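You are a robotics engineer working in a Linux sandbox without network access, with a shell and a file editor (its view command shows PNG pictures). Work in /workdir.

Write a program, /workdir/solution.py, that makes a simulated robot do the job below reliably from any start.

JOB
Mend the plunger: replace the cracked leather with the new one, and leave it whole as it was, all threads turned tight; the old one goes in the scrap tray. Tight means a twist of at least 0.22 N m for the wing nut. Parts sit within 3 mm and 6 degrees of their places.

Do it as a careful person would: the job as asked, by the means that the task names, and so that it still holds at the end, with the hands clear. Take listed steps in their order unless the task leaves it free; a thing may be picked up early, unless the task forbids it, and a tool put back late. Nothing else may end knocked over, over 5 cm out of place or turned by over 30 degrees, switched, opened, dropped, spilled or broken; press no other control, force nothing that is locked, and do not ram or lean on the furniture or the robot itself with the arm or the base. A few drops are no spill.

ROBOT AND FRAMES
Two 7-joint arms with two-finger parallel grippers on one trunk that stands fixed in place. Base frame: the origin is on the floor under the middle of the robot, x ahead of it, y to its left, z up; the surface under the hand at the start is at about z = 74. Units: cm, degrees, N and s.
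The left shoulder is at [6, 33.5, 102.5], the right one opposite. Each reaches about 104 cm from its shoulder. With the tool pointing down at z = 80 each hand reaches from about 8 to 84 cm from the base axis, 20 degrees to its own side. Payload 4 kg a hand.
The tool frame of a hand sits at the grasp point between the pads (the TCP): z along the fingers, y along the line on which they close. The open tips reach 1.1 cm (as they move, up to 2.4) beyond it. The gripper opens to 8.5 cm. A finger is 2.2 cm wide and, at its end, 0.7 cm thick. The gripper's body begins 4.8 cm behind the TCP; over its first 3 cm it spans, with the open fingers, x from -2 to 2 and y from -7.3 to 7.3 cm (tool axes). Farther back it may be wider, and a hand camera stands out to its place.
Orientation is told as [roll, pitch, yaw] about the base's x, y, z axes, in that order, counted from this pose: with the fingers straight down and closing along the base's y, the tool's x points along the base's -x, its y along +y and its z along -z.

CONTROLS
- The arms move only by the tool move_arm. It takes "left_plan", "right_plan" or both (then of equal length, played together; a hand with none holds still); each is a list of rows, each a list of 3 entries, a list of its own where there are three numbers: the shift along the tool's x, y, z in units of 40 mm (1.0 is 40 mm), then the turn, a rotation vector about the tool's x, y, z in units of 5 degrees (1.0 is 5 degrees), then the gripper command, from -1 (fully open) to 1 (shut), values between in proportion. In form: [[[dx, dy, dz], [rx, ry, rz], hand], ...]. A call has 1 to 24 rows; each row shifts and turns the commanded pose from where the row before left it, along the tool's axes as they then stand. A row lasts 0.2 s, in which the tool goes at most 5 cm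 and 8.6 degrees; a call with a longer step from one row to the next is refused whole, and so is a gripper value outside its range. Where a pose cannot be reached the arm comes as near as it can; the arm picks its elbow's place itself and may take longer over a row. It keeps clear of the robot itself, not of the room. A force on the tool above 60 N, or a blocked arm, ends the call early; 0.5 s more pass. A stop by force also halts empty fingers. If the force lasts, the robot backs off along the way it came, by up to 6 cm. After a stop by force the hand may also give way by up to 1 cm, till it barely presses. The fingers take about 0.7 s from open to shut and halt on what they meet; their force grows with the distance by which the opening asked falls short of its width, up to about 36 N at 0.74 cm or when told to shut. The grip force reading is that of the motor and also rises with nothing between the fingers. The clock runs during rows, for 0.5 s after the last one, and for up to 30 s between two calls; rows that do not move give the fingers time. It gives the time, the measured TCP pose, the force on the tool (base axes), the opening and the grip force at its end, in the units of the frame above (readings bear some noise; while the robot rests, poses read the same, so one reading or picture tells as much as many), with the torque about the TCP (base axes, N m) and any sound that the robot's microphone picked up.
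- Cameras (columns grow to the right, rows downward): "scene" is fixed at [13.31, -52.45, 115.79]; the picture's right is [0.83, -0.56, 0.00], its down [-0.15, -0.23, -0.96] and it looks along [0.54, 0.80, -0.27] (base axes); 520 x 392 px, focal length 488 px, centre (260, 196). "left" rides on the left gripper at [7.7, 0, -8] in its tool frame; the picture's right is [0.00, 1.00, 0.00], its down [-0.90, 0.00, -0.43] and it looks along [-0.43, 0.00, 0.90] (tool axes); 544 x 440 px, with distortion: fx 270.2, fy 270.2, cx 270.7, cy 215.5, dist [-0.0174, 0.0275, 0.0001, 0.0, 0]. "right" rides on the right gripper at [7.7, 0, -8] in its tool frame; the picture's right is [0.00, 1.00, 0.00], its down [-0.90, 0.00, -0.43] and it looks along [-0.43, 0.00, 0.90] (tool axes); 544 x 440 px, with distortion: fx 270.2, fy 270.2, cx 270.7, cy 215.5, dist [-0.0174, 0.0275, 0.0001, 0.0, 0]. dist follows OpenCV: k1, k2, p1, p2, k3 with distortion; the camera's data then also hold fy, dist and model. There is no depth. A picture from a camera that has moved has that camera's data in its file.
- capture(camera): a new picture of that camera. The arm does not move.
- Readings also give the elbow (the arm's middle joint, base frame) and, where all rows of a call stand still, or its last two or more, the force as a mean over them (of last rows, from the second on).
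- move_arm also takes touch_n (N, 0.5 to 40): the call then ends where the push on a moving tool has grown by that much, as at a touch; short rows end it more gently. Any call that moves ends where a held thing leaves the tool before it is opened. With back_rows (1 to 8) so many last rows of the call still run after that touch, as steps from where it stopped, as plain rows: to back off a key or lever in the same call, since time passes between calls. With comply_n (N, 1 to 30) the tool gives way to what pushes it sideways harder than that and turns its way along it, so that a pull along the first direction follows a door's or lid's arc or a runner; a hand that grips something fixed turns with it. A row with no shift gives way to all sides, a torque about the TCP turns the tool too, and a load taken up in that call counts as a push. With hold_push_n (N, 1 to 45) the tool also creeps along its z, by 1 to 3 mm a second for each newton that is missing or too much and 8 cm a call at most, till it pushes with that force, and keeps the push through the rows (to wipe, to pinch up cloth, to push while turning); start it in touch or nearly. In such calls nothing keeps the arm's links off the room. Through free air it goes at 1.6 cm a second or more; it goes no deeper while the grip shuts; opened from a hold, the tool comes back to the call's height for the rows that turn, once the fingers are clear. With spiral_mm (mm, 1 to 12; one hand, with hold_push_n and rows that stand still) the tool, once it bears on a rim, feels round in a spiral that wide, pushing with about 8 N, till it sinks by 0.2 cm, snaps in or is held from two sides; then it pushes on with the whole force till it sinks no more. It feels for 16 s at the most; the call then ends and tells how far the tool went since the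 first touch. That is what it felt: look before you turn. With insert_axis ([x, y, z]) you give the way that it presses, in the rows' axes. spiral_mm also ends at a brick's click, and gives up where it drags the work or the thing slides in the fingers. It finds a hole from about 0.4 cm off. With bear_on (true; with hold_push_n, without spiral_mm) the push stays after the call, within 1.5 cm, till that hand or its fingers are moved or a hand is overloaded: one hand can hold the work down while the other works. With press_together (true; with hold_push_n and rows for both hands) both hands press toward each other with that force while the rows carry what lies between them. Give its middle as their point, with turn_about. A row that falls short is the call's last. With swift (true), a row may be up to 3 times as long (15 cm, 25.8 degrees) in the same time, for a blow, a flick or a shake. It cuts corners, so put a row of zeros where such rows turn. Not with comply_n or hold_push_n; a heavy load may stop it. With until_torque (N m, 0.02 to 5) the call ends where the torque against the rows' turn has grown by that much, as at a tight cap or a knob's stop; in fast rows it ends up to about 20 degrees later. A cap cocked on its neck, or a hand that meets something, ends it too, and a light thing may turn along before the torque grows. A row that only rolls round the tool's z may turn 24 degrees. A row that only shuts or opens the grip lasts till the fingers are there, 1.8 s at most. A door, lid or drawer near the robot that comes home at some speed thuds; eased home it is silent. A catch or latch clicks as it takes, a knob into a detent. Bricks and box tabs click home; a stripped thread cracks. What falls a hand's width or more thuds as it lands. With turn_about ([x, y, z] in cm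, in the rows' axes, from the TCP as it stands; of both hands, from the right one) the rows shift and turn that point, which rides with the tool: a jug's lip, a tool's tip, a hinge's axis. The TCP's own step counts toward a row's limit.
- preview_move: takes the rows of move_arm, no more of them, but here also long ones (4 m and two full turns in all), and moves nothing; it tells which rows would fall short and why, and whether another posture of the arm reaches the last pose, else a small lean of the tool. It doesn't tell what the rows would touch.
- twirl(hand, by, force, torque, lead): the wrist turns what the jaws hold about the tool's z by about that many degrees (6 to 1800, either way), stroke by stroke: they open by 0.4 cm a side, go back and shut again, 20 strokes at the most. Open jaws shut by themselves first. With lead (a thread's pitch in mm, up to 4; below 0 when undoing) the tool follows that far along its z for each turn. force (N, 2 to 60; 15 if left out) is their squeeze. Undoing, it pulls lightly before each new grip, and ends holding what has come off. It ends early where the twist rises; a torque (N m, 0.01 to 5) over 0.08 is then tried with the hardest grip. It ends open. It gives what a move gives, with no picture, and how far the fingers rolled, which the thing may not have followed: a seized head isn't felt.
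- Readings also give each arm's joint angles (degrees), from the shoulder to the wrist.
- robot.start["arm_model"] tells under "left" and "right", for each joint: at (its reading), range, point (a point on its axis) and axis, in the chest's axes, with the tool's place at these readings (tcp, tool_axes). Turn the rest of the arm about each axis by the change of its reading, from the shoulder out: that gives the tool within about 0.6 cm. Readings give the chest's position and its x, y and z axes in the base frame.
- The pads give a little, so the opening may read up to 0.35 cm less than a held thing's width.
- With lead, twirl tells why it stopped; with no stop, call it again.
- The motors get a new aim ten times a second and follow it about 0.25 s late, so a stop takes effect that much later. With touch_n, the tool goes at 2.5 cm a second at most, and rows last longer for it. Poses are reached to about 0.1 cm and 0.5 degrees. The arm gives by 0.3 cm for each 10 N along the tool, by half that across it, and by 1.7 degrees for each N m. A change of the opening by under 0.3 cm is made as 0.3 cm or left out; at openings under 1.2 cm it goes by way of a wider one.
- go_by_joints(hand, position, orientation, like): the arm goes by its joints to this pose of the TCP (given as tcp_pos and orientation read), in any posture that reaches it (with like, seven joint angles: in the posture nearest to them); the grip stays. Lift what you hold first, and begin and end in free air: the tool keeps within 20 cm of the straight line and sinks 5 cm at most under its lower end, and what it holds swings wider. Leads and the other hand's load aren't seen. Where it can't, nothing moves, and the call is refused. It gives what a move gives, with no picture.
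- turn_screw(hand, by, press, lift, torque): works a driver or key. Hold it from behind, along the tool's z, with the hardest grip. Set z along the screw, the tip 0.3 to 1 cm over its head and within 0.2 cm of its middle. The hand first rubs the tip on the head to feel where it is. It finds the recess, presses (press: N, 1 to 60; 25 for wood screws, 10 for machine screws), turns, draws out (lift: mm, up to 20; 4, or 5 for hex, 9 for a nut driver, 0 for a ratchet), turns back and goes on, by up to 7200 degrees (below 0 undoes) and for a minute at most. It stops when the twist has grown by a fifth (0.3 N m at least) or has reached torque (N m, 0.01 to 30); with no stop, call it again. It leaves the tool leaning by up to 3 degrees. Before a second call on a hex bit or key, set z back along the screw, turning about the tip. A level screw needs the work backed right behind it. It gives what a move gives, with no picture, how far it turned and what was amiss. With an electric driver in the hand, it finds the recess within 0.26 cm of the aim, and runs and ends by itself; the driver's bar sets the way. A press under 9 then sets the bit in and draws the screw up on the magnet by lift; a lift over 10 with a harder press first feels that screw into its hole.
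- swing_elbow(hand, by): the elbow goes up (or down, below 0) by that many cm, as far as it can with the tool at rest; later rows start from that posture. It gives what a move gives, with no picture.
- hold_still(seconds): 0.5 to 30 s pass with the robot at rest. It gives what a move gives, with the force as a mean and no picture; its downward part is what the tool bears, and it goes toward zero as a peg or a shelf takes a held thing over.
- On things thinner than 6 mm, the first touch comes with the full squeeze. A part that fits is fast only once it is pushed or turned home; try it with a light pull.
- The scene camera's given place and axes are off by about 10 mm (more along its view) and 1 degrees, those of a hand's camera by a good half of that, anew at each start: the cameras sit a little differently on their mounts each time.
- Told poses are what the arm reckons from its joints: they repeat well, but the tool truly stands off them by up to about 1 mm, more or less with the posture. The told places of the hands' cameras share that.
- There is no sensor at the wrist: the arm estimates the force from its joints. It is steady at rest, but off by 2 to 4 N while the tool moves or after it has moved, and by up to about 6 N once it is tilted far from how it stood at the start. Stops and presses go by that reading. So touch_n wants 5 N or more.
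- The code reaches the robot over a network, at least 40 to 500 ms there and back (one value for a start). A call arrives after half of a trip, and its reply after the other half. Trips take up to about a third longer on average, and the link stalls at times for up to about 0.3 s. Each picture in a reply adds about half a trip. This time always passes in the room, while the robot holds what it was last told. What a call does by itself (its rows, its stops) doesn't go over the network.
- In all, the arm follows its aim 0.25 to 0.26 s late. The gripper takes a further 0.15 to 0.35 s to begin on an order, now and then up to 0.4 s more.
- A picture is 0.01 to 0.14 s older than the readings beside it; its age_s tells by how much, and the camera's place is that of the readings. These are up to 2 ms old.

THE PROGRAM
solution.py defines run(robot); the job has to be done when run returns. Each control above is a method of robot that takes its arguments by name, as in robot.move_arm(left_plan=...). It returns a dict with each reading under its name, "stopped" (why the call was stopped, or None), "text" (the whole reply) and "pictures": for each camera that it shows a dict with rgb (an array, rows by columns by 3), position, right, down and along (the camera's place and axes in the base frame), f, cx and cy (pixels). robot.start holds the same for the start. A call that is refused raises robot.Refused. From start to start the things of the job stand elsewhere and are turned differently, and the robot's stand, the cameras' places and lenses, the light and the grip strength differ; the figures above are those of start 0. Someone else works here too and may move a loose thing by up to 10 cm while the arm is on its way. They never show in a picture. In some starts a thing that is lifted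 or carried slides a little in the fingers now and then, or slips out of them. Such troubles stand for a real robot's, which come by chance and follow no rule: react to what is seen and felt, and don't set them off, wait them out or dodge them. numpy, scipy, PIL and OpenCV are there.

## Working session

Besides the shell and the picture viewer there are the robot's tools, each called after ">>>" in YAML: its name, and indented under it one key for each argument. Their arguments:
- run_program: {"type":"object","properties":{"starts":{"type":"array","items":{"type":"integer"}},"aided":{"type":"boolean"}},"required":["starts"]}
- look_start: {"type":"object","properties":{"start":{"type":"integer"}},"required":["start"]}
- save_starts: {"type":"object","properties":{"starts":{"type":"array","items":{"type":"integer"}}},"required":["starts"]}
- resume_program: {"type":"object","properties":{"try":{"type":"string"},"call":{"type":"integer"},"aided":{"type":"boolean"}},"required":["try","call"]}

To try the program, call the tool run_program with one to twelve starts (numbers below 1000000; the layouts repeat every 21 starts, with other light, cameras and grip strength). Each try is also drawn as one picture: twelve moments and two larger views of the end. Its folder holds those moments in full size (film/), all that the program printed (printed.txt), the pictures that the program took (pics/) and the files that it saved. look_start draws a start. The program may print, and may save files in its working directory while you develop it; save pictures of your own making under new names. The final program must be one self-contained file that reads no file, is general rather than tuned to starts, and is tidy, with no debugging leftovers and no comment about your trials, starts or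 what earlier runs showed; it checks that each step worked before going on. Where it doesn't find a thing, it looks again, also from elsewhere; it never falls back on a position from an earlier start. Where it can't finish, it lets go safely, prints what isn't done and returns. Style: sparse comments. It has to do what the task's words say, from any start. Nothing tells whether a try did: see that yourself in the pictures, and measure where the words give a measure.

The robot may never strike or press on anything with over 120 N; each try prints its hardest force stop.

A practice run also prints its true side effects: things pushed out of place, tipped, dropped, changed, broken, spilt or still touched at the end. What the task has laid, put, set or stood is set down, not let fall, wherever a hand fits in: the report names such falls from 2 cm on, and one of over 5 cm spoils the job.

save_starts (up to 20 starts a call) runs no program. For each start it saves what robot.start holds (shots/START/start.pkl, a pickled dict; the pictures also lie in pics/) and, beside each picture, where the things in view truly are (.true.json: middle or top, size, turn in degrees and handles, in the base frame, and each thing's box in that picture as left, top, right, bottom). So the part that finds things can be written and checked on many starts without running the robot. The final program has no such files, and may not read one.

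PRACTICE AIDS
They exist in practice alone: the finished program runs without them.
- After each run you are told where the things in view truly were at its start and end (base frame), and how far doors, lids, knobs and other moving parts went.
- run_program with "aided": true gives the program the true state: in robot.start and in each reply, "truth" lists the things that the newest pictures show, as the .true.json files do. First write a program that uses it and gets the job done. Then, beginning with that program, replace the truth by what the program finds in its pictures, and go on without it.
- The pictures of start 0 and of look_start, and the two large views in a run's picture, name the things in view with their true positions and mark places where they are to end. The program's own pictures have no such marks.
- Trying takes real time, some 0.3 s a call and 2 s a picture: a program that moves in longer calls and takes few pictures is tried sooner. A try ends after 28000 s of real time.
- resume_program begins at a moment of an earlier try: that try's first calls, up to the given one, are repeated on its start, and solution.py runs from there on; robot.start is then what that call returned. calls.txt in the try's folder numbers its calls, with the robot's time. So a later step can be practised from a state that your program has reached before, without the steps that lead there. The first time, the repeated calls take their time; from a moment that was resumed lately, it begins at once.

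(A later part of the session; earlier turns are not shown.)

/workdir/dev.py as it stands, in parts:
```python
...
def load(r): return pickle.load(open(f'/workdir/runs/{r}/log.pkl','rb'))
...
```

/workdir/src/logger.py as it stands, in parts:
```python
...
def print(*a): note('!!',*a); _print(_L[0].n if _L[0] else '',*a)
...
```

```bash
cd /workdir && cat src/bench.py src/logger.py build.sh ed.py dev.py calls.py pics.py
```

```text
# ---------------------------------------------------------------- what is known of the bench

class Bench:
    """Where things stand, and how to find them in a view."""

    def __init__(self):
        self.table = 74.0
        self.rod, self.plate_yaw = None, 0.0
        self.tray, self.tray_yaw = None, 0.0
        self.lying = {}
        self.blocked = []

    def at(self, xy, height):
        return point(xy, self.table + height)

    def spot_plunger(self, view, near, half):
        """Notes the blue plate that has the plunger's lower leather over it."""
        def place(v):
            return v[:3], turned(v[3] * UP)
        best = 0.4
        for middle, _, yaw in view.rectangles(BLUE, self.at(near, 0.6), half):
            for guess in (yaw, yaw + 90):
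                fit = align([(view, PLATE)], place, [*middle, self.table, guess], [3, 3, 1, 20], [12, 6, 3], BLUE)
                score = view.agreement(PLATE, *place(fit))[0]
                if score > best and view.share(TAN, fit[:3] + ring(2.7, 7.0)) > 0.15:
                    best, self.rod, self.plate_yaw = score, fit[:2], fit[3]
        return best > 0.4

    def calibrate(self, arm, views, doubt):
        """Fits the camera's mount and the plunger's place, which may be off by doubt, to these views."""
        def place(v):
            arm.mount = v[3:]
            return self.at(v, 0), turned(v[2] * UP)
        spread = [doubt, doubt, 4 * doubt] + [0.7] * 6
        sights = [(view, shape) for view in views for shape in (PLATE, CROWN)]
        fit = align(sights[::2], place, [*self.rod, self.plate_yaw, *np.zeros(6)], spread, [25, 12, 6], BLUE)
        fit = align(sights, place, fit, spread, [8, 4, 2, 2])
        if np.median([view.agreement(shape, *place(fit))[0] for view, shape in sights[1::2]]) < 0.5:
            arm.mount = np.zeros(6)
            raise Trouble(f"the {arm.side} camera's views of the plunger do not agree")
        self.rod, self.plate_yaw = fit[:2], fit[2]

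    def spot_tray(self, view):
        for middle, sides, yaw in view.rectangles(RED, self.at(view.arm.pos, TRAY_RIM), 30):
            if np.all(abs(sides - TRAY_SIZE) < 1.5):
                self.tray, self.tray_yaw = middle, yaw
                return True
        return False

    def floor(self, xy):
        """Height over the table of what a part would stand on there."""
        if self.tray is not None and self.box_gap(self.at(xy, 0), self.tray, self.tray_yaw, TRAY_SIZE, 0, 1) <= 0:
            return TRAY_FLOOR
        return 0.0

    def spot(self, view, part, near, half):
        """The pose of this part where it lies loose near that place, or None."""
        yaws = range(0, 180, 9) if part is NUT else [0]
        best = (part.match, None, None)
        for middle in view.blobs(part.tint, part.patch[0] + 0.9, self.at(near, part.patch[1]), half)[:8]:
            foot = self.at(middle, self.floor(middle))
            if part is NUT and view.share(BARE, foot + ring(3.5, 1.0)) < 0.5:
                continue
            poses = [(foot, turned(yaw * UP)) for yaw in yaws]
            rough = view.search(part.shape, poses, offsets_within(0.72, 0.72, 0, step=0.12))
            fit = view.refine(part.shape, *rough[1:], [1, 1, 0, 0, 0, 10 * (part is NUT)])
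            if fit[0] > best[0] and view.share(part.tint, fit[1] + ring(*part.patch)) > 0.65:
                best = fit
        if best[1] is None:
            return None
        self.lying[part] = best[1][:2]
        return best[1:]

    def spot_on_rod(self, view, part):
        """The pose of this part if it is the topmost on the rod, or None."""
        rises, yaws = (np.arange(-0.1, 1.2, 0.2), range(0, 180, 6)) if part is NUT else ([0, 0.3], [0])
        poses = [(self.at(self.rod, part.seat + rise), turned(yaw * UP)) for rise in rises for yaw in yaws]
        rough = view.search(part.shape, poses, offsets_within(0.1, 0.1, 0.1))
        score, foot, axes = view.refine(part.shape, *rough[1:], [0.03, 0.03, 0.3, 0, 0, 5 * (part is NUT)])
        if max(score, rough[0]) > 0.36 and view.share(part.tint, foot + ring(*part.patch)) > 0.6:
            sight = foot - view.eye
            return foot + sight * ((self.rod - foot[:2]) @ sight[:2]) / (sight[:2] @ sight[:2]), axes
        return None

    def box_gap(self, points, middle, yaw, size, rounding, height):
        """Distance of the points from an upright box with rounded corners that stands on the table."""
        local = (points - self.at(middle, 0)) @ turned(yaw * UP)
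        beside = np.linalg.norm(np.maximum(abs(local[..., :2]) - np.divide(size, 2), 0), axis=-1) - rounding
        return np.hypot(np.maximum(beside, 0), np.maximum(local[..., 2] - height, 0))

    def gap(self, points, but=None):
        """Distance of the points from the nearest thing on the table."""
        boxes = [(self.rod, self.plate_yaw, PLATE_SIZE, 0, 1.2), (self.rod, self.plate_yaw, (0, 1.5), 3.0, 15.4)]
        if self.tray is not None:
            boxes.append((self.tray, self.tray_yaw, TRAY_SIZE, 0, TRAY_RIM))
        boxes += [(xy, 0, 0, part.radius, 2.3) for part, xy in self.lying.items() if part is not but]
        return np.min([self.box_gap(points, *box) for box in boxes], axis=0)

    def room(self, pos, axes, opening, but):
        """How far a hand at this pose, taken as a bunch of balls, keeps from everything but that part."""
        half, tip = opening / 2, tip_reach(opening)
        balls = np.array([(0.6, half + 0.4, tip - 0.5, 0.5), (-0.6, half + 0.4, tip - 0.5, 0.5),
                          (0, half + 0.6, tip - 2.5, 1.1), (0, half + 1.3, -5.5, 2.1),
                          (0, 0, -9, 4.3), (0, 0, -15, 4.8), (7.7, 2, -9.5, 3.0)])
        balls = np.vstack([balls, balls * [1, -1, 1, 1]])
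        return np.min(self.gap(pos + balls[:, :3] @ axes.T, but) - balls[:, 3])

    def free_spot(self, arms, part=None):
        """A place between the robot and the plunger with room all round, well within reach of these arms."""
        spots = self.at(self.rod, 0) + grid(np.arange(-26, -12.9), np.arange(-26, 26.1), [0]).reshape(-1, 3)
        slack = np.min([arm.slack(spots + 19 * UP) for arm in arms], axis=0)
        merit = 8 * np.minimum(self.gap(spots, part), 7.5) + 3 * np.minimum(slack, 9)
        merit -= np.linalg.norm(spots[:, :2] - self.rod + [15, 0], axis=1)
        for xy in self.blocked:
            merit -= 50 * (np.linalg.norm(spots[:, :2] - xy, axis=1) < 8)
        return spots[merit.argmax(), :2]


import pickle as _pk, traceback as _tb, sys as _sys, time as _time
np.set_printoptions(suppress=True,precision=2,linewidth=200)
_L=[None]
_N=[]; _print=print
def note(*a): _N.append(' '.join(map(str,[_L[0].n if _L[0] else '',*[round(float(x),2) if isinstance(x,(float,np.floating)) else x for x in a]])))
def print(*a): note('!!',*a); _print(_L[0].n if _L[0] else '',*a)
class _Log:
    def __init__(s, robot):
        s.r=robot; s.start=robot.start; s.Refused=robot.Refused; s.now=dict(robot.start); s.pics=[]; s.calls=[]; s.n=0
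    def __getattr__(s,name):
        def f(**kw):
            fr=_sys._getframe(1); st=[]
            while fr is not None and fr.f_code.co_name!='run':
                st.append(fr.f_code.co_name); fr=fr.f_back
            out=getattr(s.r,name)(**kw); s.n+=1
            tag='/'.join(st[::-1][1:])
            if name=='capture':
                s.pics.append(dict(n=s.n,tag=tag,note=getattr(s,'_note',None) if '_note' in s.__dict__ else None,cam=kw['camera'],pic=out['pictures'][kw['camera']],mount=getattr(_sys._getframe(1).f_locals.get('self'),'mount',None),truth=out.get('truth'),now={k:v for k,v in s.now.items() if k not in('pictures','truth','text')}))
            elif name!='preview_move':
                s.now.update(out); side='left' if 'left_plan' in kw or kw.get('hand')=='left' else 'right'
                s.calls.append(dict(n=s.n,tag=tag,side=side,opts={k:v for k,v in kw.items() if 'plan' not in k},**{k:v for k,v in out.items() if k!='pictures'}))
            return out
        return f
_run=run; _run.__code__=_run.__code__.replace(co_name="main")
def run(robot):
    L=_L[0]=_Log(robot)
    try: _run(L)
    except Exception as e: print('CRASH',repr(e),[(f.name,f.lineno) for f in _tb.extract_tb(e.__traceback__)][1:])
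    open('notes.txt','w').write('\n'.join(_N)+'\n')
    _pk.dump(dict(start=robot.start,pics=L.pics,calls=L.calls),open('log.pkl','wb'))
cd /workdir; cat src/motion.py src/vision.py src/parts.py src/bench.py src/job.py $1 src/logger.py > solution.py; python -m pyflakes solution.py 2>/dev/null; python -c "import solution"
def ed(f,*pairs):
    p='/workdir/src/'+f+'.py'; s=open(p).read()
    for a,b in zip(pairs[::2],pairs[1::2]):
        if isinstance(a,tuple):
            i=s.index(a[0]); j=s.index(a[1],i+1); s=s[:i]+b+s[j:]
        else:
            assert s.count(a)==1,(s.count(a),a); s=s.replace(a,b)
    open(p,'w').write(s)
import pickle,sys,time,glob,os
from mont import mont
from crop import crop
for _f in ['motion','vision','parts','bench']:
    if os.path.exists(f'/workdir/src/{_f}.py'): exec(open(f'/workdir/src/{_f}.py').read())
np.set_printoptions(suppress=True,precision=2,linewidth=200)
def load(r): return pickle.load(open(f'/workdir/runs/{r}/log.pkl','rb'))
class FakeRobot:
    def __init__(s,st): s.start=st
def arms_of(L):
    R=dict(L['start']); return {s:Arm(FakeRobot(L['start']),s,R) for s in('left','right')}
def view_of(A,p):
    a=A[p['cam']]; a.readings.update(p['now']); a.mount=a.mount if p.get('mount') is None else p['mount']; return View(a,p['pic'])
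def truth(p,name):
    for t in p['truth'] or []:
        if t['name']==name and not(name=='new leather' and abs(t['centre'][2]-81.3)<0.2 and t['tilt']>170): return t
def draw(view,items,half=None,scale=3,text=None,mask=False):
    im=np.ascontiguousarray(view.lens['rgb'][:,:,::-1])
    if mask: im=(im*(0.6+0.4*view.clear[...,None])+(1-view.clear[...,None])*[60,0,0]).astype(np.uint8)
    big=cv2.resize(im,None,fx=scale,fy=scale,interpolation=cv2.INTER_CUBIC); c=None
    for shape,pos,axes in items:
        P,T=shape.shown(view,pos,axes); px=(view.project(pos+P@axes.T)+0.5)*scale-0.5
        if c is None: c=(view.project(pos+shape.points.mean(0)@axes.T)+0.5)*scale
        for q in px: cv2.circle(big,(int(q[0]*16),int(q[1]*16)),14,(0,255,0),-1,cv2.LINE_AA,4)
    if half: big=cv2.getRectSubPix(big,(int(2*half*scale),)*2,(int(c[0]),int(c[1])))
    if text: cv2.putText(big,text,(3,14),0,0.5,(0,0,255),1,cv2.LINE_AA)
    return big
RUNS=['017_start1','018_start2','018_start3','018_start5','018_start6','018_start7','018_start9']
def note(*a): pass
def calibrated(r):
    L=load(r); A=arms_of(L); a=A['right']
    P=[p for p in L['pics'] if p['note'] in('cal','overview')][:6]
    c=np.array(truth(P[0],'wing nut')['centre'][:2]); V=[view_of(A,p) for p in P]
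    B=Bench(); B.rod=c; B.calibrate(a,V,5)
    return L,A,B.rod,c
import pickle,sys,numpy as np
np.set_printoptions(suppress=True,precision=2,linewidth=200)
L=pickle.load(open(f'runs/{sys.argv[1]}/log.pkl','rb'))
a,b=int(sys.argv[2]),int(sys.argv[3]); nm=sys.argv[4] if len(sys.argv)>4 else None
for c in L['calls']:
    if a<=c['n']<=b:
        s=c['side']; ex=[x[:150] for x in c['text'].split('\n') if not x.startswith(('left_','right_','t:','chest','right joints','left joints','stops so'))]
        ex=[x.replace('the force on the tool changed by as much as was asked; the commanded pose now lies on the row\'s line, as far along as','touch')[:90] for x in ex]
        tr=[(t['centre'],t['yaw'],t['tilt']) for t in c.get('truth') or [] if nm and nm in t['name'] and not (t['name']=='new leather' and abs(t['centre'][2]-81.3)<.1 and t['tilt']>175)]
        print(c['n'],c['t'],s[0],'/'.join(c['tag'].split('/')[-4:-1]),c[s+'_tcp_pos'],c[s+'_orientation'],'F',c[s+'_ft_force'],'w',c[s+'_width'],c[s+'_joint angles'] if nm=='J' else '',*ex,*tr)
import pickle,sys,cv2,numpy as np
from mont import mont
def load(r): return pickle.load(open(f'runs/{r}/log.pkl','rb'))
if __name__=='__main__':
    ims=[]
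    for r in sys.argv[3:]:
        for p in load(r)['pics']:
            if any(k in (p['note'] or '')+p['tag'] for k in sys.argv[1].split(',')):
                im=np.ascontiguousarray(p['pic']['rgb'][110:390,130:410,::-1]); cv2.putText(im,f"{r} {p['n']}",(2,12),0,0.45,(0,0,255)); ims.append(im)
    mont(ims,'v/a.png',int(sys.argv[2]))
```

```bash
cd /workdir && for s in 1 2 8; do echo == $s; sed -n '/tighten the wing/,/put the cracked/p' runs/022_start$s/notes.txt; done; python calls.py 022_start2 330 360 wing
```

```text
== 1
266 STEP tighten the wing nut 452.5
268 on rod wing nut (array([ 0.02, -0.  ,  0.79]), 72)
324 turn 60 210.0 0 107.61 4.0 90.07
329 turn 60 150.0 0 -125.7 4.0 89.86
332 turn 60 97.2 1 -178.5 4.0 89.89
335 turn 24 73.2 0 157.5 3.96 89.93
338 !! Setback: the fingers lost their hold on the nut's wings.
342 on rod wing nut (array([ 0.01,  0.  , -0.01]), 164)
348 turn 60 12.03 1 162.6 4.0 89.9
351 turn 24 -11.97 0 138.6 3.76 89.93
354 !! Setback: the fingers lost their hold on the nut's wings.
360 on rod wing nut (array([0.05, 0.01, 0.07]), 8)
368 turn 60 -35.82 1 -178.2 3.96 89.81
371 turn 24 -42.12 2 175.5 3.96 89.82
376 on rod wing nut (array([ 0.04,  0.01, -0.01]), 175)
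376 STEP put the cracked leather in the scrap tray 687.4
== 2
266 STEP tighten the wing nut 592.0
268 on rod wing nut (array([ 0.01, -0.  ,  0.77]), 84)
322 turn 60 210.0 0 123.18 4.0 89.99
326 turn 60 150.0 0 -129.68 3.96 89.98
329 turn 60 90.0 0 170.32 3.96 89.98
332 turn 60 30.0 0 110.32 3.81 89.99
339 !! Setback: the fingers lost their hold on the nut's wings.
343 on rod wing nut (array([-0.01, -0.  ,  0.06]), 162)
349 turn 60 -21.77 1 119.0 4.0 89.84
352 turn 24 -24.97 2 115.8 4.0 89.86
357 on rod wing nut (array([-0.02, -0.  ,  0.02]), 118)
357 STEP put the cracked leather in the scrap tray 832.9
== 8
262 STEP tighten the wing nut 485.6
264 on rod wing nut (array([ 0.01, -0.  ,  0.76]), 83)
313 turn 60 210.0 0 122.99 4.0 90.08
317 turn 60 150.0 0 -129.42 4.0 90.1
321 turn 60 90.0 0 170.57 3.87 89.89
324 !! Setback: the fingers lost their hold on the nut's wings.
330 on rod wing nut (array([0.04, 0.01, 0.03]), 2)
336 turn 60 5.99 1 157.9 4.0 89.92
339 turn 24 5.09 2 157.0 4.0 89.94
344 on rod wing nut (array([0.05, 0.01, 0.06]), 158)
344 STEP put the cracked leather in the scrap tray 681.9
330 773.8 r tighten_nut/regrip_nut/jaws [67.99, -9.95, 89.98] [0.1, -0.1, 170.4] F [0.1, -0.4, 0.7] w 5.39  ([68.0, -10.0, 88.2], -88.0, 0)
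331 776.1 r regrip_nut/clamp/jaws [67.99, -9.95, 90.0] [0.1, -0.1, 170.4] F [0.2, -0.4, 0.7] w 3.96  ([68.0, -10.0, 88.2], -88.0, 0)
332 781.9 r attempt/tighten_nut/turn_nut [68.01, -9.96, 89.99] [0.0, -0.2, 110.2] F [1.5, 1.1, 0.5] w 3.81  ([68.0, -10.0, 88.2], -136.0, 0)
333 783.5 r tighten_nut/regrip_nut/jaws [68.01, -9.96, 90.0] [0.0, -0.3, 110.3] F [1.0, 1.3, 0.5] w 5.43  ([68.0, -10.0, 88.2], -136.0, 0)
334 787.5 r attempt/tighten_nut/regrip_nut [67.99, -10.0, 90.04] [0.1, 0.1, -69.4] F [-1.0, 0.4, -0.2] w 5.43  ([68.0, -10.0, 88.2], -136.0, 0)
335 788.9 r regrip_nut/settle/go [68.01, -10.0, 89.79] [0.0, 0.1, -69.6] F [0.1, 0.6, -0.8] w 5.43  ([68.0, -10.0, 88.2], -136.0, 0)
336 790.2 r regrip_nut/settle/go [68.06, -9.9, 89.82] [0.0, 0.1, -69.6] F [-0.8, 0.6, 0.8] w 5.43  ([68.0, -10.0, 88.2], -136.0, 0)
337 791.6 r regrip_nut/settle/go [68.01, -9.95, 89.85] [0.1, 0.1, -69.6] F [-2.3, 0.8, -0.4] w 5.43  ([68.0, -10.0, 88.2], -136.0, 0)
338 793.9 r regrip_nut/clamp/jaws [68.0, -9.97, 89.85] [0.0, 0.1, -69.9] F [-1.9, 0.9, -0.4] w 3.81  ([68.0, -10.0, 88.2], -135.0, 0)
339 795.3 r attempt/tighten_nut/turn_nut [67.97, -9.92, 89.87] [0.1, 0.2, -78.4] F [-0.6, 0.0, 0.6] w 2.64  stopped in row 4 (right hand): the held thing left the tool; the commanded pose is now the ([68.0, -10.0, 88.2], -117.0, 0)
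340 797.0 r attempt/let_go/jaws [67.99, -9.92, 89.87] [0.1, 0.2, -78.4] F [0.1, 0.7, -0.4] w 3.92  ([68.0, -10.0, 88.2], -107.0, 0)
341 798.4 r let_go/rise/go [68.0, -9.92, 92.56] [0.1, 0.2, -78.4] F [0.2, -0.3, -0.1] w 3.92  ([68.0, -10.0, 88.2], -107.0, 0)
342 800.3 r over_rod/travel/go [67.99, -9.92, 92.55] [0.1, 0.2, -78.4] F [0.5, -0.4, -0.6] w 8.51  ([68.0, -10.0, 88.2], -107.0, 0)
344 805.4 r grip_on_rod/travel/go [68.03, -9.95, 92.38] [-0.1, -0.2, 161.9] F [-0.9, -0.9, -1.6] w 5.39  ([68.0, -10.0, 88.2], -107.0, 0)
345 806.9 r grip_on_rod/settle/go [68.03, -9.94, 92.41] [-0.1, -0.2, 162.0] F [-0.9, -1.0, -1.6] w 5.39  ([68.0, -10.0, 88.2], -107.0, 0)
346 809.2 r grip_on_rod/lower/feel [68.03, -9.96, 89.84] [-0.1, -0.2, 162.0] F [-0.8, -0.7, 0.6] w 5.39  ([68.0, -10.0, 88.2], -107.0, 0)
347 810.6 r grip_on_rod/settle/go [68.03, -9.95, 89.85] [-0.1, -0.2, 162.0] F [-0.8, -0.7, 0.6] w 5.39  ([68.0, -10.0, 88.2], -107.0, 0)
348 812.7 r grip_on_rod/clamp/jaws [68.02, -9.98, 89.86] [-0.1, -0.2, 162.0] F [-0.7, -1.0, 0.8] w 4.0  ([68.0, -10.0, 88.2], -107.0, 0)
349 817.3 r attempt/tighten_nut/turn_nut [68.01, -9.99, 89.84] [0.0, -0.2, 119.0] F [1.0, 0.3, 0.9] w 4.0  stopped in row 16 (right hand): the torque grew by the amount asked; the commanded pose is ([68.0, -10.0, 88.2], -150.0, 0)
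350 818.9 r tighten_nut/regrip_nut/jaws [68.01, -9.99, 89.84] [0.0, -0.2, 119.1] F [-0.3, 0.4, 0.7] w 5.43  ([68.0, -10.0, 88.2], -150.0, 0)
351 821.0 r regrip_nut/clamp/jaws [68.01, -9.99, 89.86] [0.0, -0.2, 119.1] F [0.4, 0.7, 0.4] w 4.0  ([68.0, -10.0, 88.2], -150.0, 0)
352 823.0 r attempt/tighten_nut/turn_nut [68.01, -9.98, 89.86] [0.0, -0.2, 115.8] F [-0.7, 1.0, 0.8] w 4.0  stopped in row 4 (right hand): the torque grew by the amount asked; the commanded pose is  ([68.0, -10.0, 88.2], -152.0, 0)
353 824.6 r attempt/tighten_nut/jaws [68.01, -9.98, 89.85] [0.1, -0.2, 115.8] F [-0.9, 0.5, 0.1] w 5.43  ([68.0, -10.0, 88.2], -152.0, 0)
354 826.5 r over_rod/travel/go [68.08, -9.93, 92.58] [0.0, -0.2, 115.8] F [-0.3, 1.1, 1.8] w 8.51  ([68.0, -10.0, 88.2], -152.0, 0)
356 832.9 r tighten_nut/over_rod/go [68.07, -9.94, 92.59] [0.1, 0.0, -79.9] F [-0.4, 0.6, 1.0] w 8.51  ([68.0, -10.0, 88.2], -152.0, 0)
358 837.8 r travel/rest/go [36.45, -39.75, 104.5] [0.0, -0.2, -34.9] F [1.0, -1.2, -0.5] w 8.51  ([68.0, -10.0, 88.2], -152.0, 0)
359 841.2 l view_from/travel/go [41.92, 4.95, 92.47] [0.4, 0.2, -0.3] F [1.1, -0.2, 0.0] w 8.47  ([68.0, -10.0, 88.2], -152.0, 0)
```

```bash
cd /workdir && ls runs/022_start2 runs/ | head -60; cat runs/022_start2/printed.txt | tail -30; python - <<'E'
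import pickle
L=pickle.load(open('runs/022_start2/log.pkl','rb'))
c=[c for c in L['calls'] if c['n']==352][0]
print(c['text']); print(c['truth'])
E
```

```text
runs/:
002_start0
003_start0
004_start0
005_start0
006_start0
007_start0
008_start0
009_start0
010_start0
011_start0
012_start0
013_start0
014_start0
015_start0
016_start0
017_start1
017_start2
018_start2
018_start3
018_start5
018_start6
018_start7
018_start9
019_start6
020_start6
021_start0
021_start6
022_start1
022_start10
022_start12
022_start15
022_start17
022_start18
022_start19
022_start2
022_start4
022_start7
022_start8
022_start9

runs/022_start2:
calls.txt
film
film.png
log.pkl
notes.txt
pics
printed.txt
solution.py
339 Setback: the fingers lost their hold on the nut's wings.
380 The plunger is mended and the cracked leather is in the scrap tray.
t: 823.0
left_tcp_pos: [36.07, 40.51, 104.47]
left_orientation: [0.1, 0.1, 35.0]
left_ft_force: [1.9, 0.1, 0.7]
left_moment: [0.05, 0.21, 0.02]
left_width: 8.47
left_grasp_force: 0.1
left_joint angles: [-21.4, 1.6, -7.4, 105.3, 0.3, 73.3, 158.9]
left_elbow: [6.8, 33.89, 144.51]
right_tcp_pos: [68.01, -9.98, 89.86]
right_orientation: [0.0, -0.2, 115.8]
right_ft_force: [-0.7, 1.0, 0.8]
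right_moment: [-0.2, 0.1, 0.02]
right_width: 4.0
right_grasp_force: 30.8
right_joint angles: [33.1, 59.6, 42.3, 43.4, -35.8, 86.0, -69.7]
right_elbow: [37.01, -13.59, 123.41]
right joints allow a turn about the tool's z of: [110.0, -260.0]
chest position: [-0.0, 0.0, 102.49]
chest axes: [[1.0, 0.0, 0.0], [0.0, 1.0, 0.0], [0.0, 0.0, 1.0]]
stopped in row 4 (right hand): the torque grew by the amount asked; the commanded pose is now the measured one
[{'name': 'new leather', 'centre': [68.0, -10.0, 81.3], 'size': [5.7, 5.7, 1.6], 'yaw': -90.0, 'tilt': 180, 'foot_top_z': [80.5, 82.1]}, {'name': 'plunger spacer', 'centre': [68.0, -10.0, 82.8], 'size': [4.7, 4.7, 1.4], 'yaw': -90.0, 'tilt': 0, 'foot_top_z': [82.1, 83.5]}, {'name': 'new leather', 'centre': [68.0, -10.0, 84.3], 'size': [5.7, 5.7, 1.6], 'yaw': -15.0, 'tilt': 0, 'foot_top_z': [83.5, 85.1]}, {'name': 'plunger follower', 'centre': [68.0, -10.0, 85.0], 'size': [4.6, 4.6, 2.3], 'yaw': -90.0, 'tilt': 0, 'foot_top_z': [83.9, 86.2]}, {'name': 'nylon guide disc', 'centre': [68.1, -9.9, 86.6], 'size': [5.2, 5.2, 0.9], 'yaw': -90.0, 'tilt': 0, 'foot_top_z': [86.2, 87.1]}, {'name': 'wing nut', 'centre': [68.0, -10.0, 88.2], 'size': [4.0, 1.9, 2.3], 'yaw': -152.0, 'tilt': 0, 'foot_top_z': [87.1, 89.4]}, {'name': 'cracked leather', 'centre': [41.9, 5.1, 74.8], 'size': [5.7, 5.7, 1.6], 'yaw': -88.0, 'tilt': 0, 'foot_top_z': [74.0, 75.6]}, {'name': 'scrap', 'top': [69.0, 17.0, 74.4], 'size': [12.4, 10.4], 'yaw': -90.0}, {'name': 'plunger leaflet', 'centre': [92.8, -4.4, 87.3], 'size': [42.0, 19.3, 26.5], 'yaw': -80.0, 'tilt': 0, 'foot_top_z': [74.0, 100.5]}, {'name': 'scrap tray', 'centre': [69.0, 17.0, 75.2], 'size': [13.0, 11.0, 2.5], 'yaw': -90.0, 'tilt': 0, 'foot_top_z': [74.0, 76.5]}]
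```

```bash
cd /workdir && cat > tq.py <<'E'
import pickle,sys,numpy as np
for r in sys.argv[1:]:
    L=pickle.load(open(f'runs/{r}/log.pkl','rb')); print('==',r)
    cs=[c for c in L['calls'] if 'tighten' in c['tag']]
    i0=next((i for i,c in enumerate(cs) if c['opts'].get('until_torque',9)<0.4),0)
    for c in cs[i0+2:]:
        if 'turn_nut' in c['tag'] or 'clamp' in c['tag']:
            tr=[(t['yaw']) for t in c.get('truth') or [] if 'wing' in t['name']]
            print(c['n'],c['tag'].split('/')[-2],c['right_tcp_pos'][2],'yaw',c['right_orientation'][2],'M',c['right_moment'][2],'w',c['right_width'],'g',c['right_grasp_force'],tr,(c['stopped'] or '')[:30], 'rel',round((tr[0]+90-c['right_orientation'][2]+90)%180-90) if tr else '')
E
python tq.py 022_start{1,2,8,10,17,18,19,4,9,15} 021_start{0,6}
```

```text
== 022_start1
328 jaws 89.89 yaw -65.5 M 0.09 w 4.0 g 32.4 [17.0]  rel -8
329 turn_nut 89.86 yaw -125.2 M 0.11 w 4.0 g 32.6 [-43.0]  rel -8
331 jaws 89.91 yaw -125.3 M 0.07 w 4.0 g 32.6 [-43.0]  rel -8
332 turn_nut 89.89 yaw -178.5 M 0.16 w 4.0 g 33.0 [-96.0] stopped in row 19 (right hand) rel -8
334 jaws 89.92 yaw -178.0 M 0.29 w 4.0 g 33.0 [-96.0]  rel -8
335 turn_nut 89.93 yaw 158.4 M 0.36 w 3.96 g 32.6 [-100.0]  rel 12
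337 jaws 89.94 yaw 157.8 M 0.13 w 3.96 g 32.9 [-100.0]  rel 12
338 turn_nut 90.09 yaw 98.0 M 0.24 w 1.64 g 33.2 [-106.0]  rel 66
347 jaws 89.9 yaw 163.9 M -0.1 w 4.0 g 32.8 [-106.0]  rel 0
348 turn_nut 89.9 yaw 162.6 M -0.03 w 4.0 g 32.6 [-106.0] stopped in row 2 (right hand): rel 1
350 jaws 89.91 yaw 163.1 M 0.32 w 4.0 g 32.0 [-106.0]  rel 1
351 turn_nut 89.93 yaw 139.0 M -0.23 w 3.76 g 31.6 [-106.0]  rel 25
353 jaws 89.94 yaw 138.9 M -0.03 w 3.76 g 32.6 [-106.0]  rel 25
354 turn_nut 90.0 yaw 120.6 M 0.03 w 1.68 g 33.4 [-83.0] stopped in row 7 (right hand): rel 66
367 jaws 89.81 yaw -172.3 M 0.05 w 4.0 g 32.5 [-83.0]  rel -1
368 turn_nut 89.81 yaw -178.2 M -0.06 w 3.96 g 32.6 [-88.0] stopped in row 3 (right hand): rel 0
370 jaws 89.82 yaw -177.6 M -0.03 w 4.0 g 33.2 [-88.0]  rel 0
371 turn_nut 89.82 yaw 175.5 M 0.01 w 3.96 g 32.7 [-95.0] stopped in row 6 (right hand): rel 0
== 022_start2
325 jaws 90.0 yaw -69.8 M -0.04 w 3.96 g 30.4 [32.0]  rel 12
326 turn_nut 89.98 yaw -129.5 M -0.03 w 3.96 g 30.4 [-28.0]  rel 12
328 jaws 90.0 yaw -129.5 M -0.02 w 3.96 g 30.6 [-28.0]  rel 12
329 turn_nut 89.98 yaw 170.4 M 0.0 w 3.96 g 30.6 [-88.0]  rel 12
331 jaws 90.0 yaw 170.4 M -0.04 w 3.96 g 30.5 [-88.0]  rel 12
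332 turn_nut 89.99 yaw 110.2 M -0.06 w 3.81 g 25.4 [-136.0]  rel 24
338 jaws 89.85 yaw -69.9 M -0.16 w 3.81 g 31.2 [-135.0]  rel 25
339 turn_nut 89.87 yaw -78.4 M 0.0 w 2.64 g 0.2 [-117.0] stopped in row 4 (right hand): rel 51
348 jaws 89.86 yaw 162.0 M -0.06 w 4.0 g 30.8 [-107.0]  rel 1
349 turn_nut 89.84 yaw 119.0 M -0.15 w 4.0 g 30.7 [-150.0] stopped in row 16 (right hand) rel 1
351 jaws 89.86 yaw 119.1 M -0.05 w 4.0 g 30.5 [-150.0]  rel 1
352 turn_nut 89.86 yaw 115.8 M 0.02 w 4.0 g 30.8 [-152.0] stopped in row 4 (right hand): rel 2
== 022_start8
316 jaws 90.12 yaw -69.5 M 0.13 w 4.0 g 38.4 [31.0]  rel 10
317 turn_nut 90.1 yaw -129.5 M 0.22 w 4.0 g 38.9 [-29.0]  rel 10
320 jaws 89.91 yaw -129.5 M 0.2 w 4.0 g 39.0 [-29.0]  rel 10
321 turn_nut 89.89 yaw 170.6 M 0.13 w 3.87 g 35.2 [-80.0]  rel 19
323 jaws 89.91 yaw 170.5 M 0.03 w 3.87 g 38.8 [-80.0]  rel 20
324 turn_nut 90.05 yaw 110.6 M 0.22 w 1.66 g 38.9 [-87.0]  rel 72
335 jaws 89.95 yaw -178.0 M 0.13 w 4.0 g 38.9 [-87.0]  rel 1
336 turn_nut 89.92 yaw 157.9 M -0.06 w 4.0 g 38.5 [-111.0] stopped in row 9 (right hand): rel 1
338 jaws 89.94 yaw 158.4 M -0.09 w 4.0 g 38.3 [-111.0]  rel 1
339 turn_nut 89.94 yaw 157.0 M -0.11 w 4.0 g 38.7 [-111.0] stopped in row 3 (right hand): rel 2
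== 022_start10
344 jaws 89.93 yaw -65.6 M 0.01 w 3.99 g 28.9 [26.0]  rel 2
345 turn_nut 89.91 yaw -125.5 M 0.06 w 3.99 g 28.6 [-33.0]  rel 2
347 jaws 89.92 yaw -125.5 M -0.01 w 3.99 g 28.8 [-33.0]  rel 2
348 turn_nut 89.9 yaw -166.2 M -0.11 w 3.99 g 28.7 [-74.0] stopped in row 15 (right hand) rel 2
350 jaws 89.91 yaw -165.9 M 0.1 w 3.99 g 28.8 [-74.0]  rel 2
351 turn_nut 89.9 yaw 170.3 M 0.15 w 3.96 g 26.7 [-84.0]  rel 16
353 jaws 89.92 yaw 170.1 M -0.07 w 3.96 g 29.0 [-84.0]  rel 16
354 turn_nut 90.04 yaw 142.4 M -0.04 w 1.68 g 29.0 [-62.0] stopped in row 10 (right hand) rel 66
370 jaws 89.9 yaw -151.9 M 0.08 w 3.96 g 28.0 [-62.0]  rel 0
371 turn_nut 89.9 yaw -172.4 M 0.09 w 3.99 g 28.7 [-81.0] stopped in row 8 (right hand): rel 1
373 jaws 89.91 yaw -171.8 M 0.14 w 3.99 g 28.4 [-81.0]  rel 1
374 turn_nut 89.91 yaw -175.4 M 0.14 w 3.99 g 28.7 [-83.0] stopped in row 4 (right hand): rel 2
== 022_start17
331 jaws 89.96 yaw -59.5 M 0.09 w 4.0 g 29.9 [22.0]  rel -8
332 turn_nut 89.94 yaw -119.3 M 0.09 w 4.0 g 29.3 [-38.0]  rel -9
334 jaws 89.96 yaw -119.3 M 0.07 w 4.0 g 29.7 [-38.0]  rel -9
335 turn_nut 89.95 yaw -149.3 M 0.11 w 4.0 g 29.6 [-68.0] stopped in row 11 (right hand) rel -9
337 jaws 89.96 yaw -149.2 M 0.24 w 4.0 g 29.7 [-68.0]  rel -9
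338 turn_nut 89.96 yaw -172.4 M 0.3 w 4.0 g 29.7 [-84.0]  rel -2
340 jaws 89.97 yaw -173.0 M 0.04 w 4.0 g 30.1 [-84.0]  rel -1
341 turn_nut 89.97 yaw -178.8 M 0.03 w 4.0 g 29.4 [-85.0] stopped in row 3 (right hand): rel 4
343 jaws 89.99 yaw -178.3 M 0.12 w 4.0 g 30.1 [-85.0]  rel 3
344 turn_nut 90.0 yaw 157.3 M -0.06 w 3.72 g 27.9 [-86.0]  rel 27
346 jaws 90.02 yaw 157.5 M -0.12 w 3.72 g 29.8 [-86.0]  rel 26
347 turn_nut 90.12 yaw 98.1 M 0.22 w 1.6 g 29.6 [-93.0]  rel 79
356 jaws 89.88 yaw 177.9 M -0.06 w 4.0 g 29.8 [-93.0]  rel -1
357 turn_nut 89.89 yaw 173.5 M -0.09 w 4.0 g 29.6 [-93.0] stopped in row 3 (right hand): rel 4
359 jaws 89.9 yaw 174.0 M -0.01 w 4.0 g 29.6 [-93.0]  rel 3
360 turn_nut 89.9 yaw 173.0 M -0.1 w 4.0 g 29.2 [-93.0] stopped in row 3 (right hand): rel 4
== 022_start18
338 jaws 89.89 yaw -70.8 M -0.02 w 3.97 g 36.1 [33.0]  rel 14
339 turn_nut 89.87 yaw -130.8 M -0.03 w 3.97 g 36.8 [-27.0]  rel 14
341 jaws 89.89 yaw -130.8 M -0.07 w 3.97 g 36.5 [-27.0]  rel 14
342 turn_nut 89.85 yaw 173.5 M -0.08 w 2.82 g 0.2 [-47.0] stopped in row 19 (right hand) rel 50
354 jaws 89.88 yaw -124.8 M 0.12 w 4.0 g 37.1 [-35.0]  rel 0
355 turn_nut 89.87 yaw 175.7 M 0.42 w 4.0 g 36.6 [-88.0]  rel 6
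357 jaws 89.88 yaw 175.2 M 0.16 w 4.0 g 36.6 [-88.0]  rel 7
358 turn_nut 90.01 yaw 115.1 M 0.09 w 1.66 g 37.5 [-83.0]  rel 72
370 jaws 89.94 yaw -172.0 M -0.15 w 4.0 g 36.5 [-83.0]  rel -1
371 turn_nut 89.94 yaw -173.4 M -0.09 w 4.0 g 36.8 [-82.0] stopped in row 2 (right hand): rel 1
373 jaws 89.96 yaw -172.8 M 0.09 w 4.0 g 37.0 [-82.0]  rel 1
374 turn_nut 89.96 yaw -176.9 M 0.0 w 4.0 g 36.1 [-85.0] stopped in row 4 (right hand): rel 2
== 022_start19
363 jaws 90.14 yaw 155.6 M -0.14 w 3.84 g 44.5 [-92.0]  rel 22
364 turn_nut 90.24 yaw 127.3 M 0.01 w 1.59 g 43.7 [-72.0]  rel 71
376 jaws 90.04 yaw -162.0 M 0.0 w 3.99 g 43.4 [-72.0]  rel 0
377 turn_nut 90.04 yaw 173.6 M -0.31 w 3.99 g 42.9 [-90.0] stopped in row 3 (right hand): rel 6
379 jaws 90.06 yaw 174.2 M 0.22 w 3.99 g 43.2 [-90.0]  rel 6
380 turn_nut 90.07 yaw 149.8 M -0.49 w 3.69 g 38.1 [-91.0]  rel 29
382 jaws 90.03 yaw 150.3 M -0.23 w 1.68 g 27.4 [-57.0] stopped in row 1 (right hand): rel 63
394 jaws 90.02 yaw -148.4 M -0.05 w 3.99 g 43.6 [-57.0]  rel 1
395 turn_nut 90.02 yaw 177.4 M -0.36 w 3.99 g 43.9 [-91.0] stopped in row 4 (right hand): rel 2
397 jaws 90.03 yaw 178.1 M 0.13 w 3.99 g 43.8 [-91.0]  rel 1
398 turn_nut 90.03 yaw 176.5 M -0.23 w 3.99 g 43.8 [-92.0] stopped in row 3 (right hand): rel 2
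== 022_start4
335 jaws 89.97 yaw -53.7 M 0.07 w 1.73 g 33.0 [-27.0]  rel -63
344 jaws 90.01 yaw -118.3 M 0.2 w 4.0 g 32.6 [-27.0]  rel 1
345 turn_nut 89.99 yaw -178.2 M 0.2 w 4.0 g 32.8 [-87.0]  rel 1
347 jaws 90.0 yaw -178.2 M 0.09 w 4.0 g 32.6 [-87.0]  rel 1
348 turn_nut 90.0 yaw 176.3 M 0.36 w 4.0 g 32.6 [-92.0] stopped in row 4 (right hand): rel 2
350 jaws 90.02 yaw 176.3 M 0.37 w 4.0 g 32.7 [-92.0]  rel 2
351 turn_nut 90.01 yaw 162.2 M -0.01 w 4.0 g 32.6 [-106.0] stopped in row 12 (right hand) rel 2
== 022_start9
323 jaws 90.05 yaw -55.9 M 0.06 w 3.92 g 32.6 [16.0]  rel -18
324 turn_nut 90.03 yaw -115.8 M -0.05 w 3.96 g 32.8 [-40.0]  rel -14
326 jaws 90.0 yaw -115.8 M -0.09 w 3.96 g 32.4 [-40.0]  rel -14
327 turn_nut 90.0 yaw -148.2 M -0.01 w 3.96 g 32.6 [-72.0] stopped in row 12 (right hand) rel -14
329 jaws 90.02 yaw -148.0 M 0.18 w 3.96 g 32.6 [-72.0]  rel -14
330 turn_nut 90.01 yaw -169.8 M -0.11 w 3.96 g 32.7 [-95.0] stopped in row 16 (right hand) rel -15
== 022_start15
334 jaws 89.99 yaw -61.0 M -0.01 w 4.0 g 35.5 [20.0]  rel -9
335 turn_nut 89.97 yaw -120.9 M 0.03 w 4.0 g 35.5 [-39.0]  rel -8
337 jaws 89.99 yaw -120.9 M -0.02 w 4.0 g 36.3 [-39.0]  rel -8
338 turn_nut 90.0 yaw -164.3 M -0.06 w 4.0 g 35.7 [-81.0] stopped in row 16 (right hand) rel -7
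340 jaws 90.01 yaw -164.2 M -0.19 w 4.0 g 36.2 [-81.0]  rel -7
341 turn_nut 90.01 yaw -165.3 M -0.1 w 4.0 g 36.1 [-82.0] stopped in row 3 (right hand): rel -7
== 021_start0
347 jaws 90.5 yaw -113.7 M -0.1 w 4.0 g 35.5 [154.0]  rel -2
348 turn_nut 90.48 yaw -173.6 M -0.17 w 4.0 g 35.0 [94.0]  rel -2
350 jaws 90.5 yaw -173.6 M -0.17 w 4.0 g 35.0 [94.0]  rel -2
351 turn_nut 90.48 yaw 126.8 M -0.04 w 4.0 g 35.8 [34.0]  rel -3
354 jaws 90.49 yaw -53.3 M -0.17 w 4.0 g 35.9 [34.0]  rel -3
355 turn_nut 90.48 yaw -73.1 M -0.4 w 4.0 g 35.5 [15.0] stopped in row 8 (right hand): rel -2
357 jaws 90.51 yaw -73.0 M -0.29 w 4.0 g 35.6 [15.0]  rel -2
358 turn_nut 90.5 yaw -78.6 M -0.45 w 4.0 g 35.9 [10.0] stopped in row 5 (right hand): rel -1
== 021_start6
320 jaws 90.57 yaw -121.2 M 0.11 w 4.0 g 33.8 [144.0]  rel -5
321 turn_nut 90.54 yaw 179.1 M 0.14 w 4.0 g 33.6 [84.0]  rel -5
323 jaws 90.63 yaw 179.0 M 0.15 w 4.0 g 33.1 [84.0]  rel -5
324 turn_nut 90.61 yaw 119.1 M 0.18 w 4.0 g 33.4 [25.0]  rel -4
327 jaws 90.61 yaw -61.0 M 0.15 w 4.0 g 33.5 [25.0]  rel -4
328 turn_nut 90.61 yaw -78.4 M 0.0 w 4.0 g 33.6 [13.0] stopped in row 7 (right hand): rel 1
330 jaws 90.62 yaw -77.8 M 0.23 w 4.0 g 34.1 [13.0]  rel 1
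331 turn_nut 90.64 yaw -101.8 M 0.04 w 3.89 g 29.0 [8.0]  rel 20
333 jaws 90.64 yaw -102.1 M -0.02 w 3.89 g 33.1 [8.0]  rel 20
334 turn_nut 90.64 yaw -125.8 M -0.01 w 0.39 g 30.4 [54.0] stopped in row 9 (right hand): rel 90
345 jaws 90.03 yaw 144.3 M 0.01 w 4.0 g 33.8 [54.0]  rel 0
346 turn_nut 90.02 yaw 101.5 M -0.23 w 4.0 g 33.5 [13.0] stopped in row 16 (right hand) rel 2
348 jaws 90.04 yaw 101.6 M -0.04 w 4.0 g 33.6 [13.0]  rel 1
349 turn_nut 90.03 yaw 98.9 M -0.05 w 4.0 g 33.5 [10.0] stopped in row 3 (right hand): rel 1
```

```bash
cd /workdir && grep -l twirl runs/*/calls.txt; grep -h twirl runs/*/calls.txt | head -20; grep -il "twirl\|twist" runs/*/printed.txt; grep -ih "twist\|rolled" runs/*/printed.txt | cut -c1-400 | head -30
```

```text
runs/019_start6/printed.txt
twist [58.16 -5.1  86.98] [  0.3  -0.1 -59.7] F [-4.8 -4.7 24.9] 0.32 w 2.37 ([58.1, -5.0, 85.0], -136.0, 0) ([58.1, -5.0, 84.3], -136.0, 0) 
```

```bash
cd /workdir && head -5 runs/022_start8/calls.txt; for r in runs/0{03,04,05,06,08,09,10,11,12,13,14,15,16}_start0; do echo $r $(wc -l < $r/calls.txt) $(grep -c . $r/printed.txt) $(grep -ci "fork\|hub" $r/solution.py) $(grep -c "twirl" $r/solution.py); done; grep -n -i -A25 "fork\|hub" runs/011_start0/solution.py | head -80
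```

```text
1 2.3 s go_by_joints
2 3.4 s move_arm
3 7.8 s go_by_joints
4 8.9 s move_arm
5 11.7 s move_arm
runs/003_start0 54 32 0 0
runs/004_start0 70 6 0 0
runs/005_start0 109 14 0 0
runs/006_start0 143 9 0 0
runs/008_start0 219 22 0 0
runs/009_start0 270 20 0 0
runs/010_start0 340 37 0 0
runs/011_start0 353 38 0 0
runs/012_start0 370 2 0 0
runs/013_start0 313 35 0 0
runs/014_start0 53 23 0 0
runs/015_start0 300 32 0 0
runs/016_start0 325 20 0 0
```

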